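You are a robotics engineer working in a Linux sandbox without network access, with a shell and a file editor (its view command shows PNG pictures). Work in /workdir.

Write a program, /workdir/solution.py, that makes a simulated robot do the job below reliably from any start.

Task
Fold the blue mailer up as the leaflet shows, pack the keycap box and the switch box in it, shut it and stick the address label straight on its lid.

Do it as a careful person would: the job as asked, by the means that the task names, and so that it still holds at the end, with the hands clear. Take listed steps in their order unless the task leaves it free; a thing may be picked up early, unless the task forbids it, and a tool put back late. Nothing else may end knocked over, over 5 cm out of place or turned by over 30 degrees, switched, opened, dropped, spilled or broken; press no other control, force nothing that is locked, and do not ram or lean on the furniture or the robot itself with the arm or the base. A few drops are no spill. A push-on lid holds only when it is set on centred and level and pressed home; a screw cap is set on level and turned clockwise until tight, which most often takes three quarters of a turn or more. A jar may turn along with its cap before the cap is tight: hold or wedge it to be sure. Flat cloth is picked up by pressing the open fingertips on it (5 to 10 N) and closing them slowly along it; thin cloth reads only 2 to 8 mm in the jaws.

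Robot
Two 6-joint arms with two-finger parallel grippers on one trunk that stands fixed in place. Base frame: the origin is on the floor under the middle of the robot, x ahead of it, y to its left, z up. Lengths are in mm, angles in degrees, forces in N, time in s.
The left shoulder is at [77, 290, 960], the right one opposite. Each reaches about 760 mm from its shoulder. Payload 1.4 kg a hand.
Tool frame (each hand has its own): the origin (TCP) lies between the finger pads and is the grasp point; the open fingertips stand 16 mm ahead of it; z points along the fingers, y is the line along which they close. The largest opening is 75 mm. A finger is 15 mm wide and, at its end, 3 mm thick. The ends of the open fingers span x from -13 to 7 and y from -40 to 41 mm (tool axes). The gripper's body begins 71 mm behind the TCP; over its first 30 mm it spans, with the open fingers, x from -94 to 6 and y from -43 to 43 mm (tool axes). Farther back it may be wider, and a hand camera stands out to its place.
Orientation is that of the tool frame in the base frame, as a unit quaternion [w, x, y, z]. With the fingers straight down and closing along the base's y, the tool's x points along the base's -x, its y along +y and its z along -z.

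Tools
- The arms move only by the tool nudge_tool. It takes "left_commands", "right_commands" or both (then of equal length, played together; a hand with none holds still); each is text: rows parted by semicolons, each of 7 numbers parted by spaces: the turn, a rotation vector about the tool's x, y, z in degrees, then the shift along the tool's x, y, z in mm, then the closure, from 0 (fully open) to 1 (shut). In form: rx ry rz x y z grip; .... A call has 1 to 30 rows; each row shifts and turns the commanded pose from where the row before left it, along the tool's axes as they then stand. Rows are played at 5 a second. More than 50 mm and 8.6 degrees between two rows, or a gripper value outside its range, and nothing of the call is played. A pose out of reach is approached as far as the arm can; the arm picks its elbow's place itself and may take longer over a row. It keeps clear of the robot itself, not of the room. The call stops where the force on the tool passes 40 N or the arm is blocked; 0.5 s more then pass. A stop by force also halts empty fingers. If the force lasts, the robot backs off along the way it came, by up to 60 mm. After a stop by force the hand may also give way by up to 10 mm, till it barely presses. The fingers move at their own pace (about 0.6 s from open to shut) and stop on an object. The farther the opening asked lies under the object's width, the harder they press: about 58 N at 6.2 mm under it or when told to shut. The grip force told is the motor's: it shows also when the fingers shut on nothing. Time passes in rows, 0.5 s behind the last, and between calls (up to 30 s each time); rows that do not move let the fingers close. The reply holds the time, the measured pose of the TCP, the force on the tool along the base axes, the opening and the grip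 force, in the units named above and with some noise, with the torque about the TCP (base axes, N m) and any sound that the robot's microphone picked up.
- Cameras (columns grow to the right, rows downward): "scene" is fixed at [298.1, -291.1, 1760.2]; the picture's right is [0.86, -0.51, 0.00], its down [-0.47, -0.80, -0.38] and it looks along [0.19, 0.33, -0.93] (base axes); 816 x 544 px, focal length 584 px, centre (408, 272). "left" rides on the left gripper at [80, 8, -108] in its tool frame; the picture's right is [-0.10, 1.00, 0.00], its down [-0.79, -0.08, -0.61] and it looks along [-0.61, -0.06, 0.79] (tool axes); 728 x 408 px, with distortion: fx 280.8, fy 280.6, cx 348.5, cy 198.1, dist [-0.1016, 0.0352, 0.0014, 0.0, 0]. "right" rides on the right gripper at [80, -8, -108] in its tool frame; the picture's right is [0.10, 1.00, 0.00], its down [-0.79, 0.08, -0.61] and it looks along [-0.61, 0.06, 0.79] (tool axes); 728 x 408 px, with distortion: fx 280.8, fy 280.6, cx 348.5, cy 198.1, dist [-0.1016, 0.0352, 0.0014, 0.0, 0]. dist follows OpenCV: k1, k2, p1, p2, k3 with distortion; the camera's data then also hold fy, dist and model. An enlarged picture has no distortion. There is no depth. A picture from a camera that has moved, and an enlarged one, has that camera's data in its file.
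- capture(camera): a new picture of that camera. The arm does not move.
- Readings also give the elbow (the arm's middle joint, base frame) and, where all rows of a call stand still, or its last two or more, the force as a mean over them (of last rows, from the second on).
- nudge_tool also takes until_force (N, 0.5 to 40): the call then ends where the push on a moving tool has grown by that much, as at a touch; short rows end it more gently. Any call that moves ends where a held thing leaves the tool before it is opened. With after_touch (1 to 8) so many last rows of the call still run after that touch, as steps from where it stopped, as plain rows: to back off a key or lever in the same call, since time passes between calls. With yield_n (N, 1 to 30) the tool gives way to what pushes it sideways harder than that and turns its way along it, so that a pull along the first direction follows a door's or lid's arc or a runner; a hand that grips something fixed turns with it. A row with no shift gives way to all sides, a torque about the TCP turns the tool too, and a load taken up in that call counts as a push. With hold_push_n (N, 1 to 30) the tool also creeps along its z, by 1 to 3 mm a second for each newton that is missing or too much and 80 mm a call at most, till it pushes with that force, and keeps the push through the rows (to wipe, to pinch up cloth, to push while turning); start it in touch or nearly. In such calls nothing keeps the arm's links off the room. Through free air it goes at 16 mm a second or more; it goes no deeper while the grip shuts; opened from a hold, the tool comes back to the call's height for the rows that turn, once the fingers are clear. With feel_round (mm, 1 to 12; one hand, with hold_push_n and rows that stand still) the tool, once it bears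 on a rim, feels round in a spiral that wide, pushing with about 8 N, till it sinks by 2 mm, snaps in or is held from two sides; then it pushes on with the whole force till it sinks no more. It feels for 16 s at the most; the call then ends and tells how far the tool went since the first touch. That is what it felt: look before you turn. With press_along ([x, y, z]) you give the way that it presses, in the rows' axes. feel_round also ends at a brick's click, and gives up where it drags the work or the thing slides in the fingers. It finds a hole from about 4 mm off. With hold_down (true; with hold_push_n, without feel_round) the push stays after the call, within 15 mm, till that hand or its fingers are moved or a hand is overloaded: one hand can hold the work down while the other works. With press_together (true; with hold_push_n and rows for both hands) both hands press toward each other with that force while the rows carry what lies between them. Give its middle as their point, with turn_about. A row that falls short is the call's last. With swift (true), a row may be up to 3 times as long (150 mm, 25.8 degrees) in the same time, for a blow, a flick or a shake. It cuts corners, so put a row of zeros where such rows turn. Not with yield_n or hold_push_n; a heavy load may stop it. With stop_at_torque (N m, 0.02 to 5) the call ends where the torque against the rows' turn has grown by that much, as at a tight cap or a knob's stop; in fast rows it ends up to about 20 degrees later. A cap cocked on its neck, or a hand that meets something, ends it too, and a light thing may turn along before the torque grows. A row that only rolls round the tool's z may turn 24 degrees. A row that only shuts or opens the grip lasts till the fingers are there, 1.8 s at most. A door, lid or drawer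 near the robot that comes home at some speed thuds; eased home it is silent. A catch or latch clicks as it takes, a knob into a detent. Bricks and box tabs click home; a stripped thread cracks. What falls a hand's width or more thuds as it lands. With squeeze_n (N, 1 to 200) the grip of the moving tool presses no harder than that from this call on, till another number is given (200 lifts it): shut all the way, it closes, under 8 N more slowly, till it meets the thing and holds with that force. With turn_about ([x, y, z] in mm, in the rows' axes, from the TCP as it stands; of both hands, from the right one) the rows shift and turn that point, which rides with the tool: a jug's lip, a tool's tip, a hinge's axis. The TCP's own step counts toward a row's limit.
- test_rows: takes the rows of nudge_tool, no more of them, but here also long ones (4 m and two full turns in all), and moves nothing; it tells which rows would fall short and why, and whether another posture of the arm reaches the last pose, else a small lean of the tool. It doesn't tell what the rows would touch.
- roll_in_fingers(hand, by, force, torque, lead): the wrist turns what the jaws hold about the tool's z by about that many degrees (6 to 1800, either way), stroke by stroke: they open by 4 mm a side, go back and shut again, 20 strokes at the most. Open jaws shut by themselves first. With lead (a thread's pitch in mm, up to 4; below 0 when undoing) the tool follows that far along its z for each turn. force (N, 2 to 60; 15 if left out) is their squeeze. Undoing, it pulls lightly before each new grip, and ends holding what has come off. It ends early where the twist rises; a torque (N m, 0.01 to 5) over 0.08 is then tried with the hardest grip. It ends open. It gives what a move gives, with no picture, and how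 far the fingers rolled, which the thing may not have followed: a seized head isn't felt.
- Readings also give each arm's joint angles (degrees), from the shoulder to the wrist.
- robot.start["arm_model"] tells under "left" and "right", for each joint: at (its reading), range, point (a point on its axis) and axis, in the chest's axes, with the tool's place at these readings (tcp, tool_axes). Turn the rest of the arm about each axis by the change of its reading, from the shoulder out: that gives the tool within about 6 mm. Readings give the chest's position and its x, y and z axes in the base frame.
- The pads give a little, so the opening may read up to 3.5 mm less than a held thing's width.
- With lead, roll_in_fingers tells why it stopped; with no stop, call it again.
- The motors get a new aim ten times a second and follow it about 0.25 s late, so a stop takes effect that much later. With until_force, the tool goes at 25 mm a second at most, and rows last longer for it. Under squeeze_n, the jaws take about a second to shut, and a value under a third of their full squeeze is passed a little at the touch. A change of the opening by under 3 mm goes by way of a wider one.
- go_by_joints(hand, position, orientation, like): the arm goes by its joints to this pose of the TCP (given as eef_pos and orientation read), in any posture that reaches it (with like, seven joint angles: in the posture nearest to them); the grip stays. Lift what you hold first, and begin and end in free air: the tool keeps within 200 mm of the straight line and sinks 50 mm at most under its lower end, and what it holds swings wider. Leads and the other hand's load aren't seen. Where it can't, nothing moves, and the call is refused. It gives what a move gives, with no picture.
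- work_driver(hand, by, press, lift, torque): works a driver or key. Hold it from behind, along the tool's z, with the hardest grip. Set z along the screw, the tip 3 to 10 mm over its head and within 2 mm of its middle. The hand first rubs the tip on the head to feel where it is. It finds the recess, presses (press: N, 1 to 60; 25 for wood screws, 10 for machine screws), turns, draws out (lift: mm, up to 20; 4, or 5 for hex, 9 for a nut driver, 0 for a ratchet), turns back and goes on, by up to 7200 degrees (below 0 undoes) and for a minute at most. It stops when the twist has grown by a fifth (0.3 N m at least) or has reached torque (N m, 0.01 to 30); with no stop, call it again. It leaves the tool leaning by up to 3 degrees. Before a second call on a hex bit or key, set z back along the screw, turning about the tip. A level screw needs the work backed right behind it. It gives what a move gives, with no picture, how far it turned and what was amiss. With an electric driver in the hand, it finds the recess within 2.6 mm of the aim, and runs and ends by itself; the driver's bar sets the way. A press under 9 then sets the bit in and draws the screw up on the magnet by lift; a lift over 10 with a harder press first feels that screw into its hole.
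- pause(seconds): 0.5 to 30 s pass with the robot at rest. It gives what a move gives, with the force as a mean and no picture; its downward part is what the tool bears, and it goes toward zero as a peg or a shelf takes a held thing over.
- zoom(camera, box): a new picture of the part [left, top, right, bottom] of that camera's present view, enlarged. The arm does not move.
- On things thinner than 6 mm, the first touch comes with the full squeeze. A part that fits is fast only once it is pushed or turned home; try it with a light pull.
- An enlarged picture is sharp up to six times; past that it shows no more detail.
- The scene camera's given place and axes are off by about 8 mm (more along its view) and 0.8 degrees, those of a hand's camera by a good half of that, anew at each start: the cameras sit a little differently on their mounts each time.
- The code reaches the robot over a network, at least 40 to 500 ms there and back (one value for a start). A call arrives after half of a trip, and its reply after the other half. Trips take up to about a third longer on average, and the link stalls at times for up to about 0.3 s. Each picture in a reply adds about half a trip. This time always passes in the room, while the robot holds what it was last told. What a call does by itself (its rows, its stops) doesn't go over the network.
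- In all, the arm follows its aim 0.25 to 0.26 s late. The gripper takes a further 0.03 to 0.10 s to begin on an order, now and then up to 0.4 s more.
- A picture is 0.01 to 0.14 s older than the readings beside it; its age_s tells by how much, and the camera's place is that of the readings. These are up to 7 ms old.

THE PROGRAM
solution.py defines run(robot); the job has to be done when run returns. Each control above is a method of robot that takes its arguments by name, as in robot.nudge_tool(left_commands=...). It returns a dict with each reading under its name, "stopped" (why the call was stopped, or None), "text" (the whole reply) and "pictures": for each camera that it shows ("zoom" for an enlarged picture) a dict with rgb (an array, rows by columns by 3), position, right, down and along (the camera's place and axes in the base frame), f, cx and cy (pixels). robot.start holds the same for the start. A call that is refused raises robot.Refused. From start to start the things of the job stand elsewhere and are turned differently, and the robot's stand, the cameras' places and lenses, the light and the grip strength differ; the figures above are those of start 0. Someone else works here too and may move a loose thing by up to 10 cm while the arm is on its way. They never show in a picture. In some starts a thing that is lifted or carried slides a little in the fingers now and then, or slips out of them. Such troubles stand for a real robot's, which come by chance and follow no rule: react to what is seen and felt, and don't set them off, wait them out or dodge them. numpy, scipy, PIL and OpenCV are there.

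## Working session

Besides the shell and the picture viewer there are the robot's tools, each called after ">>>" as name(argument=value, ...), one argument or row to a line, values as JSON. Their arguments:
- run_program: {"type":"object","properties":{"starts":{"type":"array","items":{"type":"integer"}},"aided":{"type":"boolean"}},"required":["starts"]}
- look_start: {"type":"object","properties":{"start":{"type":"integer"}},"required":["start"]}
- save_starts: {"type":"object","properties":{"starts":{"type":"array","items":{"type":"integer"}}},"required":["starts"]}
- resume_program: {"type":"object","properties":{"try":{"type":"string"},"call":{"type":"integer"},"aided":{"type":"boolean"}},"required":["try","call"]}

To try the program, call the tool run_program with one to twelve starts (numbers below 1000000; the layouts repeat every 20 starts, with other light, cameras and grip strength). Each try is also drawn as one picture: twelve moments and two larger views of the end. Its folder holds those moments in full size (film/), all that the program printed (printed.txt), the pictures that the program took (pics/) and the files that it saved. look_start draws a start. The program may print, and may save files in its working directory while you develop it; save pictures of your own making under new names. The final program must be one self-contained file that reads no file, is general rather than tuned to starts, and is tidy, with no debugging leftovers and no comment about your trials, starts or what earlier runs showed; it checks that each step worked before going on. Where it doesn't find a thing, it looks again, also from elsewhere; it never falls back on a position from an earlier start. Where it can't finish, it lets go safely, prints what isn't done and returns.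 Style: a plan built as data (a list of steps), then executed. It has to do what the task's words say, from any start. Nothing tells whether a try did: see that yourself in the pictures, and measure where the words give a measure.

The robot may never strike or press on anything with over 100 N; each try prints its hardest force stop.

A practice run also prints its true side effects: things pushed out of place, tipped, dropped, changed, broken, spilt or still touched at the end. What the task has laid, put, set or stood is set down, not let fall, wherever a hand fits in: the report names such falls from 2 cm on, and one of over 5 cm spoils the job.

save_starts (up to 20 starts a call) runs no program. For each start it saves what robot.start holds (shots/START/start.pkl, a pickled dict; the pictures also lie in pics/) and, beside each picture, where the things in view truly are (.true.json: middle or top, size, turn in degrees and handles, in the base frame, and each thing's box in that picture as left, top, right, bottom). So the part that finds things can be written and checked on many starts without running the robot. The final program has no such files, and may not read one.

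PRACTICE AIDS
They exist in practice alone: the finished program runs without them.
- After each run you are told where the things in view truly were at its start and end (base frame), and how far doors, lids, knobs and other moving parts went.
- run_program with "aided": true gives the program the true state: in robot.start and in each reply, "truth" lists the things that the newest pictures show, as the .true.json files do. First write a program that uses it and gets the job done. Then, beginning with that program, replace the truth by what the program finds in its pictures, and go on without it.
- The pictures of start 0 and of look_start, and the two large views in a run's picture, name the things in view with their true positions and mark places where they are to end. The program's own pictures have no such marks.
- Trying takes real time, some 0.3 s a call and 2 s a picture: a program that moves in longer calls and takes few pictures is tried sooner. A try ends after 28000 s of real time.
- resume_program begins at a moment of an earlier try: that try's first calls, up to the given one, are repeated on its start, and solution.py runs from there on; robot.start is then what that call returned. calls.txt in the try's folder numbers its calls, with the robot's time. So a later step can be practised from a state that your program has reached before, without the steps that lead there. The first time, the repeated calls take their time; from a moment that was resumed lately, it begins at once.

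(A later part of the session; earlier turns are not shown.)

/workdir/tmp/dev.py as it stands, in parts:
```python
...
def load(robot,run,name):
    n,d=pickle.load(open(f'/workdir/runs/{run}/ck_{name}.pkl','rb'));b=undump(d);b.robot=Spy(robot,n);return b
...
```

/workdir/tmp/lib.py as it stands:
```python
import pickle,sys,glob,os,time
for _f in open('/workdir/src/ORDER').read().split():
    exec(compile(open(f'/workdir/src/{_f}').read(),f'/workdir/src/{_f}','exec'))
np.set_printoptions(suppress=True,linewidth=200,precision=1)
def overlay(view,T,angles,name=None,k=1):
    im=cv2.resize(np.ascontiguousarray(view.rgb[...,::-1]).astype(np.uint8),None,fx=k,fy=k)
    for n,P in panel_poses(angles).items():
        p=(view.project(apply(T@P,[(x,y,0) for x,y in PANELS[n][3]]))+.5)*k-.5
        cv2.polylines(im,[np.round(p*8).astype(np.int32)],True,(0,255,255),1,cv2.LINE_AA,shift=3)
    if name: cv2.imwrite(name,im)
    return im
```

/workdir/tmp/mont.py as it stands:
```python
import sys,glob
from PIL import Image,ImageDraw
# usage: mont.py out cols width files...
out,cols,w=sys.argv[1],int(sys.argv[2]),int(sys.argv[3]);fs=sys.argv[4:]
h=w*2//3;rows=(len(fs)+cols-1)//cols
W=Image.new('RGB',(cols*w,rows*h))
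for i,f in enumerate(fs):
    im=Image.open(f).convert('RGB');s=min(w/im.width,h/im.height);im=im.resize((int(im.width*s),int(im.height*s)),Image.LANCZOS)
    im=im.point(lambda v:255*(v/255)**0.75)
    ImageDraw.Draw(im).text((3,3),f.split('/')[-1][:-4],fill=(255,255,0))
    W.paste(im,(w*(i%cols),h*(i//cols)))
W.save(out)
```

View /workdir/start0/pics/000_scene.png

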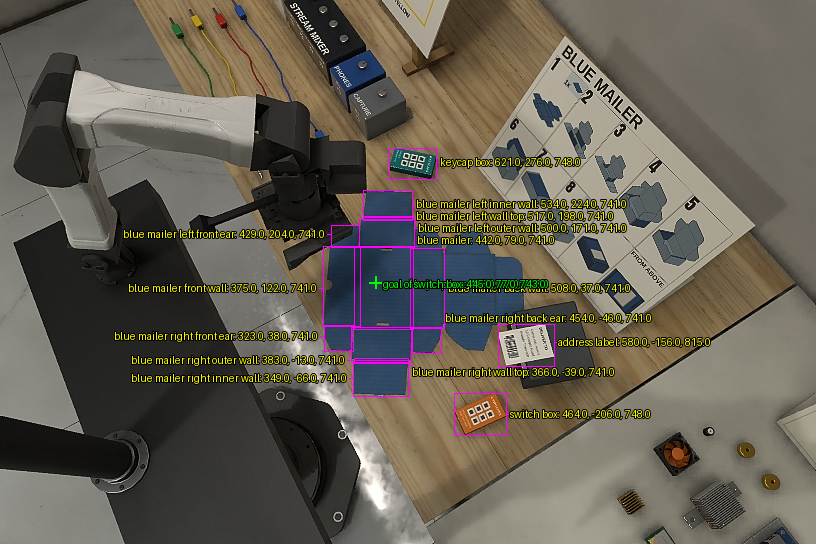

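```bash
cd /workdir; for f in e17 e18 e19 e20 e21; do echo "#### $f"; cat tmp/$f.py; done; for r in 041 044 045 046 047; do echo "## $r"; cut -c1-200 runs/${r}_start10/log.txt | head -40; done; cat tmp/geo2.py; ls pics
```

```text
#### e17

def run(robot):
    b=Body(robot);rng=np.random.default_rng(2);out=[]
    for s in SIGN: b.reset(s,parked(s))
    M=pose(rot((0,0,-90)),(350,30,741))
    def probe(Ts,kind):
        last=b.arms[R].told;rows=[]
        for T in Ts:
            D=inv(last)@T;last=T;rows.append(' '.join(f'{v:.3f}' for v in[*rotvec(D[:3,:3]),*D[:3,3],0]))
        try: out.append((kind,Ts,b.arms[L].told,b.arms[L].q,robot.test_rows(right_commands='; '.join(rows))['text']))
        except robot.Refused: pass
    ok=lambda Ts:min(inverse(R,T)[1] for T in Ts[::7])>6
    n=0
    while n<90:
        st=(rng.uniform(-40,130),rng.uniform(-55,55),rng.uniform(-10,50));p=np.array([rng.uniform(-120,250),0,rng.uniform(0,140)])
        Ts=[M@hand(R,p+(0,k,0),st).T for k in np.linspace(60,-150,30)]
        if ok(Ts): probe(Ts,'body');n+=1
    for p,st in[((50,90,40),(90,0,20)),((34,60,40),(0,0,0)),((50,-60,60),(90,-5,0)),((40,0,40),(40,20,15)),((30,40,150),(90,-15,20)),((60,-10,60),(0,45,10))]:
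        b.reset(L,M@hand(L,p,st).T);n=0
        while n<45:
            st=(rng.uniform(-20,110),rng.uniform(-40,30),rng.uniform(-5,35));a=rng.uniform(-90,60);d=np.array([cos(a),sin(a),0])
            c=np.array([-p[0],p[1],rng.uniform(0,170)])
            Ts=[M@hand(R,c+d*k+(max(0,k-180)*.7,0,0),st).T for k in np.linspace(230,50,30)]
            if ok(Ts): probe(Ts,'arm');n+=1
    pickle.dump(out,open('tr.pkl','wb'))
#### e18

def edge(al,be,r=56.6): return np.array([50.5-101*cos(al)-r*cos(al+be),101*sin(al)+r*sin(al+be)])
def run(robot):
    b=load(robot,'034_start10','s2');B=b.belief
    y0=edge(0,0)[0]
    F=lambda y,z,d=0,p=0,t=5,w=54,ln=0,x=55:hand(R,(x,y,z),(90,-t,ln),w,-1,(0,p,-d))
    b.stroke(R,[F(y0-10,20,t=16,ln=10,w=70),F(y0-10,2,t=16,ln=10,w=70)],150);b.stroke(R,[F(y0+4,2,0,2,16,70,10),F(y0+6,20,0,2,16,70,10)],60)
    for al,t,ln,w,r in[(25,20,20,60,54),(45,25,25,50,50),(70,35,25,30,42),(92,40,25,20,42)]:
        y,z=edge(al,.2*al,r);b.stroke(R,[F(y,z-8*(al<50),-.7*cos(al),.7*sin(al)+(al<50),t,w,ln)])
        if al>30: say(y,z,low(b,R));peek(b,al,w=180)
    wait(b,5);peek(b,w=180)
    y,z=edge(40,10,60);b.stroke(R,[F(y,z,0,0,30,20,25,60),F(y-20,z,0,0,10,20,25,100)],100);sync(b);B.expect('tipped',b.robot.fresh['blue mailer']['tilt'],1);B.expect('back',B.get('tipped'),1);save(b,'s3')
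    b.park(R);b.release(L)
    H=hand(L,(25,38,1.5),(90,5,22))
    b.hold(L,H,12,35);B.expect('tipped',0,.05);sync(b);B.loosen('mailer',(4,4,2));say(b.look('scene'),B.get('mailer'));save(b,'s4')
#### e19

def run(robot):
    b=load(robot,'039_start10','n');B=b.belief
    def N(t,w,g=None,f=13,z=0):
        a=hand(L,(25,yf,1.5+z),(90,t,0),w,1,(0,0,-f))
        if g is not None: a.opening=g
        return a
    a0=26
    for k in range(3):
        c=56.6*cos(a0);yf=-50.5+min(68-c,25);w=yf+50.5+c
        b.stroke(L,[N(-1,75,75,0,40),N(-1,75,75,0,8),N(-1,75,75,0,1),N(-1,75,75,13,0)])
        rows(b,L,[N(-1,w-2,c+2)]*4,squeeze_n=8);hpeek(b,L,'nip')
        if b.robot.angles()['front']>a0+8: break
        w=b.arms[L].opening
        rows(b,L,[N(t,w-t/7,c-10) for t in(7,15,23,31,38)]);hpeek(b,L,k);wait(b,2)
        b.stroke(L,[N(38,75,75,3),N(38,75,75,0,10),N(-1,75,75,0,40)]);hpeek(b,L,'free')
        a0=b.robot.angles()['front']
    save(b,'sl')
    w=b.arms[L].opening;y1=yf
    for s in(.33,.66,1):
        yf=y1+(-49-y1)*s;rows(b,L,[N(0,w*(1-s),None,10*(1-s),3*s)]*3,squeeze_n=30);hpeek(b,L,s);where(b,L)
    T=lambda t:hand(L,(25,-50.5+5*sin(t),5*cos(t)),(90,t,0),0,0,(0,0,-3))
    b.stroke(L,[T(20),T(40)]);hpeek(b,L,40);where(b,L)
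    wait(b,7);b.stroke(L,[T(20),T(-10)]);hpeek(b,L)
    b.stroke(L,[T(-10).but(opening=30),T(-10).but((0,-12,70),30)]);sync(b);save(b,'f')
#### e20

def run(robot):
    b=load(robot,'041_start10','dr');B=b.belief
    nips(b,L,'tuck',0,270,50,2);save(b,'t')
    drag(b,L,(350,95,-90));save(b,'d2')
    nips(b,L,'front',25,90,42);save(b,'f')
#### e21

def run(robot):
    b=load(robot,'043_start10','f');B=b.belief
    drag(b,L,(378,90,-90))
    G=lambda y,z,t,w=0,F=(0,0,0):hand(L,(20,y,z),(90,-t,5),w,0,F)
    b.reach(L,G(216,78,18,55));b.hold(R,hand(R,(124,-30,2.5),(0,32,15)),12,45);where(b,R);b.stroke(L,[G(220,14,18,55)],100)
    rows(b,L,[G(215,12,18,30),G(208,9,18,0),G(203,8,18,0),G(203,8,18,0)],squeeze_n=50);hpeek(b,L,'pinched');save(b,'p')
    A=lambda th,t,P=0:G(50.5+154.2*cos(th)-8*sin(t),154.2*sin(th)+8*cos(t),t,0,(0,P*cos(th)-sin(th),P*sin(th)+cos(th)))
    b.stroke(L,[A(th,18) for th in(10,25,45)],100);peek(b,45)
    b.stroke(L,[A(th,18,.5) for th in(60,75,92)],100);peek(b,92)
    b.stroke(L,[A(th,th-88,1) for th in(105,120)],100);peek(b,120)
    b.stroke(L,[A(th,th-90,1) for th in(130,143)],100);peek(b,140);where(b,L);wait(b,4);peek(b)
    b.stroke(L,[A(th,t).but() for th,t in((120,42),(100,32),(85,25))],150);a=A(85,25).but(opening=30);b.stroke(L,[a,a.but((0,-25,55))],150)
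    b.release(R,60);b.park(R);b.park(L);sync(b);B.loosen('mailer',(8,8,3));b.look('scene');cmp(b);save(b,'b')
## 041
cmp 82 t 143.1 dragged [319.7  91.7 -89.2] [316.0, 91.0, 742.0] -89.0 0 
CHECKPOINT dr call 82 t 143.1
cmp 84 t 145.3 pre [319.6  91.8 -89.2] [316.0, 91.0, 742.0] -89.0 0 
   ! 85 nudge_tool ["left hand out of reach, approached as far as the arm can: row 6 (row 6: the arm would meet the robot's body; short by 6.0 mm and 1.0 degrees)"]
## 044
   ! 184 nudge_tool ['right hand out of reach, approached as far as the arm can: row 9 (row 9: the arm would meet the other arm; short by 27.0 mm and 5.0 degrees)', 'the left forearm leant on somethin
## 045
hpeek 189 t 325.3 pinched w 2.5 [354.0, 88.0, 741.0] -91.0 0 front=75 LW=1 RW=1 tuck=98
peek 191 t 328.3 45 [354.0, 88.0, 742.0] -91.0 0 back=37 front=75 LW=1 lid=10 RW=1 tuck=53
peek 193 t 331.4 92 [353.0, 89.0, 742.0] -91.0 0 back=85 front=75 LW=1 lid=7 RW=1 tuck=10
peek 197 t 338.5 free [284.0, 90.0, 750.0] -91.0 10 back=52 front=75 LW=1 lid=2 RW=-1 tuck=39
CHECKPOINT up call 197 t 338.5
peek 199 t 340.7 moved [299.0, 89.0, 754.0] -91.0 13 back=45 front=75 LW=1 lid=1 RW=-1 tuck=43
peek 201 t 344.1 120 [230.0, 97.0, 743.0] -91.0 1 back=57 front=71 LW=1 lid=3 RW=-1 tuck=61
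peek 203 t 347.5 140 [203.0, 90.0, 741.0] -90.0 0 back=53 front=72 LW=1 lid=6 RW=-1 tuck=89
   left  aim [-30.  -73.9 104. ] is [-31.3 -55.  130.1] lag [ 1.2  1.5  1.5  5.1 -3.4  3.9] F [-0.5  4.7  9.5] w 2.3
peek 205 t 353.9  [203.0, 90.0, 741.0] -90.0 0 back=53 front=73 LW=1 lid=6 RW=-1 tuck=89
peek 208 t 361.0  [293.0, 87.0, 741.0] -90.0 0 back=41 front=74 LW=1 lid=1 RW=-1 tuck=37
{'floor': (0, 0), 'front': (0, 33), 'back': (0, 1), 'lid': (0, 4), 'tuck': (0, 43), 'left front ear': (0, 10), 'left back ear': (4, 16), 'left wing': (0, 26), 'left outer': (0, 7), 'left top': (0, 2),
cmp 209 t 361.0  [390.1  90.5 -91.4] [293.0, 87.0, 741.0] -90.0 0 front=74/74 back=41/41 tuck=37/37
peek 211 t 364.9  [293.0, 87.0, 741.0] -90.0 0 
CHECKPOINT b call 211 t 364.9
## 046
cmp 188 t 322.6 dragged [375.2  88.8 -90.8] [371.0, 87.0, 742.0] -91.0 0 front=78/75 tuck=85/nan
hpeek 194 t 333.0 pinched w 2.1 [372.0, 91.0, 742.0] -91.0 0 LW=1 RW=1 tuck=108
CHECKPOINT p call 194 t 333.0
peek 196 t 335.9 45 [349.0, 90.0, 758.0] -91.0 18 back=8 LW=1 lid=5 RW=1 tuck=77
peek 198 t 339.1 92 [319.0, 89.0, 753.0] -88.0 13 back=46 LW=1 lid=10 RW=1 tuck=43
peek 200 t 341.8 120 [183.0, 97.0, 736.0] -91.0 26 back=20 LW=1 RW=1 tuck=74
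peek 202 t 344.8 140 [137.0, 94.0, 712.0] -90.0 23 back=19 LO=1 LW=1 lid=1 RW=1 tuck=101
   left  aim [-20.  -79.   97.6] is [-24.5 -79.9  98.3] lag [ 0.4  1.   0.2 -0.4 -0.8  0.2] F [-0.2  2.4  1.1] w 2.1
peek 204 t 350.2  [137.0, 94.0, 712.0] -90.0 23 back=19 LO=1 LW=1 lid=1 RW=1 tuck=101
peek 210 t 362.9  [273.0, 89.0, 756.0] -91.0 17 
cmp 211 t 362.9  [375.2  88.8 -90.8] [273.0, 89.0, 756.0] -91.0 17 front=78/nan tuck=85/nan
CHECKPOINT b call 211 t 362.9
## 047
cmp 188 t 322.5 dragged [375.8  89.  -90.5] [371.0, 87.0, 742.0] -90.0 0 front=78/75 tuck=85/nan
   right  aim [124. -30.   4.] is [126.8 -35.6   0.2] lag [ 0.1  3.5  2.   5.   4.4 -1.2] F [ 1.3 -2.2 13.4] w 0.0
hpeek 194 t 333.1 pinched w 2.0 [372.0, 87.0, 742.0] -91.0 0 front=75 LW=1 RT=1 RW=1 tuck=108
CHECKPOINT p call 194 t 333.1
peek 196 t 336.3 45 [368.0, 88.0, 751.0] -90.0 11 back=19 front=75 LW=1 lid=11 RT=1 RW=1 tuck=70
peek 198 t 339.5 92 [368.0, 89.0, 744.0] -89.0 3 back=78 front=75 LW=1 lid=9 RT=1 RW=1 tuck=21
peek 200 t 342.2 120 [368.0, 89.0, 742.0] -89.0 0 back=112 front=75 LW=1 lid=7 RO=-1 RT=2 RW=1 tuck=4
peek 202 t 345.2 140 [370.0, 88.0, 742.0] -90.0 1 front=75 LW=1 lid=8 RBE=-1 RT=2 RW=1
   left  aim [-20.  -79.   97.6] is [-21.6 -77.8 101.8] lag [ 0.4  1.   0.6  0.  -1.4  0.5] F [-1.9  2.1  2.3] w 2.0
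peek 204 t 350.6  [370.0, 89.0, 742.0] -90.0 0 front=75 LW=1 lid=8 RBE=-1 RT=2 RW=1
peek 210 t 363.3  [371.0, 88.0, 742.0] -90.0 0 LW=1
cmp 211 t 363.3  [375.   89.9 -90.2] [371.0, 88.0, 742.0] -90.0 0 front=78/nan tuck=85/nan
CHECKPOINT b call 211 t 363.3
exec(open('/workdir/tmp/lib.py').read())
from scipy.spatial import ConvexHull,cKDTree
sd=lambda a:np.sin(np.radians(a));cd=lambda a:np.cos(np.radians(a))
FING=[(0,-5,2),(10,-14,3.6),(28,-30,6.5),(46,-46,14.5),(60,-62,21),(68,-92,23.5),(76,-92,23.5)]
def boxp(x,y,d): return np.array([(a,b,16-c) for a in x for b in y for c in d],float)
import functools
@functools.lru_cache(None)
def pieces(w):
    out=[]
    for s in(-1,1):
        for a,b in zip(FING,FING[1:]):
            out.append((f'f{s}d{b[0]}',np.array([(x,s*(w/2+y),16-d) for d,x0,t in(a,b) for x in(x0,6) for y in(0,t)])))
    out+=[('body',boxp((-94,6),(-43,43),(76,117))),('cyl',boxp((-73,-15),(-29,29),(117,212))),('stalk',boxp((0,80),(-10,10),(112,128))),('cam',boxp((68,94),(-20,20),(112,138)))]
    return [(n,p,np.unique(ConvexHull(p).equations.round(5),axis=0)) for n,p in out]
def sdf(T,w,P):
    L=apply(inv(T),P);best=(1e9,'',None)
    for n,p,e in pieces(round(w)):
        d=(L@e[:,:3].T+e[:,3]).max(1);i=d.argmin()
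        if d[i]<best[0]: best=(d[i],n,P[i])
    return best
def grid(outline,st=2.):
    o=np.array(outline,np.float32);lo,hi=o.min(0),o.max(0)
    g=[(x,y,0) for x in np.arange(lo[0],hi[0],st) for y in np.arange(lo[1],hi[1],st) if cv2.pointPolygonTest(o,(float(x),float(y)),False)>=0]
    return np.r_[g,edge_samples([outline],1.)[0][::2]*(1,1,0)]
GRID={n:grid(p[3]) for n,p in PANELS.items()}
def gaps(T,w,angles,lim=8):
    out={}
    for n,P in panel_poses(angles).items():
        d,pc,p=sdf(T,w,apply(P,GRID[n]))
        if d-1.45<lim: out[n]=(round(d-1.45,1),pc,p.round().astype(int).tolist())
    z,n=min((apply(T,p)[:,2].min()+1.45,n) for n,p,e in pieces(round(w)))
    if z<lim: out['table']=(round(z,1),n)
    return out
def Mp(x,y,yaw): return pose(rot((0,0,yaw)),(x,y,741.45))
POSES=[Mp(330,20,-90),Mp(330,100,-90),Mp(380,20,-90),Mp(380,100,-90)]
@functools.lru_cache(None)
def cloud(w):
    P=np.concatenate([a+(b-a)*np.linspace(0,1,5)[:,None] for n,p,e in pieces(w) for a in p for b in p])
    return np.unique(P.round(),axis=0)
def armcloud(side,T,w):
    q=inverse(side,T)[0];_,at,ax=forward(side,q)
    ball=np.array([unit(v) for v in np.random.default_rng(0).normal(size=(40,3))])
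    return np.concatenate([apply(T,cloud(round(w)))]+[at[3]+(at[2]-at[3])*t+ball*42 for t in np.linspace(0,1,8)]+[at[3]+(at[4]-at[3])*t+ball*42 for t in (.5,1)])
def check(side,a,angles={},other=None,poses=POSES,lim=5):
    ms=[inverse(side,M@a.T) for M in poses];bd=[];aa=[]
    for M in poses:
        P=armcloud(side,M@a.T,a.opening);bd.append(np.maximum(P[:,0]-175,P[:,2]-900).min())
        if other is not None: aa.append(armgap(side,M@a.T,a.opening,M@other.T,other.opening))
    print(side[0],apply(a.T,TIP).round().astype(int),'ik',np.int32([m[1] for m in ms]),'q456',np.int32(ms[0][0][3:]),'body',int(min(bd)),'arms',np.int32(np.min(aa,0)) if aa else '',' '.join(f'{k}:{v[0]}{v[1]}' for k,v in gaps(a.T,a.opening,angles,lim).items()))

def links(side,T):
    q=inverse(side,T)[0];_,at,ax=forward(side,q);ln=lambda a,b:a+(b-a)*np.linspace(0,1,20)[:,None]
    return np.r_[ln(at[2],at[3]),ln(at[3],at[4])],ln(at[4],apply(T,(-44,0,-85)))
def armgap(side,T,w,T2,w2):
    o='left' if side=='right' else 'right';a,b=links(side,T);c,d=links(o,T2);D=lambda p,q:cKDTree(p).query(q)[0].min()
    return D(apply(T,cloud(round(w))),apply(T2,cloud(round(w2)))),min(D(a,c),D(a,d),D(b,c))-155
L,R='left','right'
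def mg(side,a,M,o=None):
    q,m=inverse(side,M@a.T);ob=None if o is None else arm_balls(OTHER[side],inverse(OTHER[side],M@o.T)[0],o.opening)
    return int(m),int(clearance(arm_balls(side,q,a.opening),TRUNK,ob))
```

```bash
cd /workdir; ls runs/002_start7/pics runs/003_start7/pics | head -40; python3 -c "
import json
d=json.load(open('shots/0/pics/000_scene.true.json'));print(d.keys())
for t in d['things']:
    if 'mailer ' not in t['name']: print(t)
for k in d:
    if k!='things': print(k,d[k])
import pickle,numpy as np
for s in range(20):
    st=pickle.load(open(f'shots/{s}/start.pkl','rb'));print(s,st['left_eef_pos'],st['right_eef_pos'],np.round(st['pictures']['scene']['position']))
"
```

```text
runs/002_start7/pics:
000_left.json
000_left.png
000_right.json
000_right.png
000_scene.json
000_scene.png
001_zoom.json
001_zoom.png
002_zoom.json
002_zoom.png
003_zoom.json
003_zoom.png
004_zoom.json
004_zoom.png
005_zoom.json
005_zoom.png
006_zoom.json
006_zoom.png
007_zoom.json
007_zoom.png
008_zoom.json
008_zoom.png
009_zoom.json
009_zoom.png
010_zoom.json
010_zoom.png

runs/003_start7/pics:
000_left.json
000_left.png
000_right.json
000_right.png
000_scene.json
000_scene.png
025_zoom.json
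025_zoom.png
026_zoom.json
026_zoom.png
028_zoom.json
dict_keys(['time_s', 'things'])
{'name': 'blue mailer', 'centre': [442.0, 79.0, 741.0], 'size': [160.0, 101.0, 3.0], 'yaw': -122.0, 'tilt': 0, 'foot_top_z': [740.0, 743.0], 'box': [354, 246, 413, 329]}
{'name': 'keycap box', 'centre': [621.0, 276.0, 748.0], 'size': [46.0, 86.0, 17.0], 'yaw': -135.0, 'tilt': 0, 'foot_top_z': [740.0, 757.0], 'box': [389, 148, 436, 179]}
{'name': 'switch box', 'centre': [464.0, -206.0, 748.0], 'size': [42.0, 76.0, 17.0], 'yaw': -98.0, 'tilt': 0, 'foot_top_z': [740.0, 757.0], 'box': [454, 393, 506, 435]}
{'name': 'address label', 'centre': [580.0, -156.0, 815.0], 'size': [56.0, 80.0, 0.0], 'yaw': -110.0, 'tilt': 0, 'foot_top_z': [815.0, 816.0], 'box': [498, 324, 554, 366]}
time_s 0.0
0 [308.5, 130.6, 956.5] [272.5, -453.2, 1014.5] [ 298. -291. 1760.]
1 [317.9, 239.7, 955.3] [264.3, -64.3, 995.1] [ 130.   47. 1789.]
2 [281.1, 185.8, 1010.2] [263.4, -78.7, 1000.4] [ 251.  778. 1386.]
3 [339.8, 206.8, 983.9] [314.2, -116.1, 983.8] [ -63. -191. 1994.]
4 [268.9, 43.9, 957.0] [327.2, -219.9, 955.7] [ 206. -716. 1394.]
5 [268.3, 61.0, 982.3] [304.7, -250.8, 955.5] [ 340. -225. 1739.]
6 [332.4, 212.4, 955.5] [287.1, -426.2, 986.1] [  87.  -98. 1785.]
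7 [336.6, 211.6, 955.6] [291.2, -419.8, 995.7] [  91.  -64. 1783.]
8 [305.4, 131.9, 956.9] [319.4, -94.3, 956.5] [  108. -1054.  1511.]
9 [324.3, 74.5, 957.0] [329.8, -217.0, 999.8] [ 109. -468. 2060.]
10 [351.8, 185.2, 955.8] [357.1, -168.8, 956.7] [ 156.   72. 1724.]
11 [309.2, 123.7, 992.1] [358.8, -167.0, 956.4] [ 363. -320. 1721.]
12 [249.9, 107.7, 1023.4] [361.0, -163.4, 955.4] [ 349. -287. 1703.]
13 [320.8, 90.2, 957.1] [338.4, -201.6, 955.4] [ 221. -132. 1750.]
14 [303.1, 140.3, 977.3] [312.1, -116.8, 989.3] [  27.  -44. 1692.]
15 [315.7, 107.1, 956.6] [311.5, -121.0, 956.6] [ 147. -123. 1703.]
16 [315.4, 118.8, 979.2] [296.4, -150.9, 1017.0] [ 321. -217. 1787.]
17 [266.8, 57.5, 956.4] [313.7, -242.8, 956.1] [ 172.  360. 1996.]
18 [307.2, 130.9, 956.6] [306.5, -134.8, 956.6] [ 222. -272. 1690.]
19 [324.5, 227.5, 955.3] [271.0, -47.2, 955.4] [ 1.40e+02 -1.00e+00  1.78e+03]
```

```bash
cd /workdir; python3 tmp/mont.py tmp/a.png 3 540 runs/002_start7/pics/00[1-9]_zoom.png
```

```text
(no output)
```

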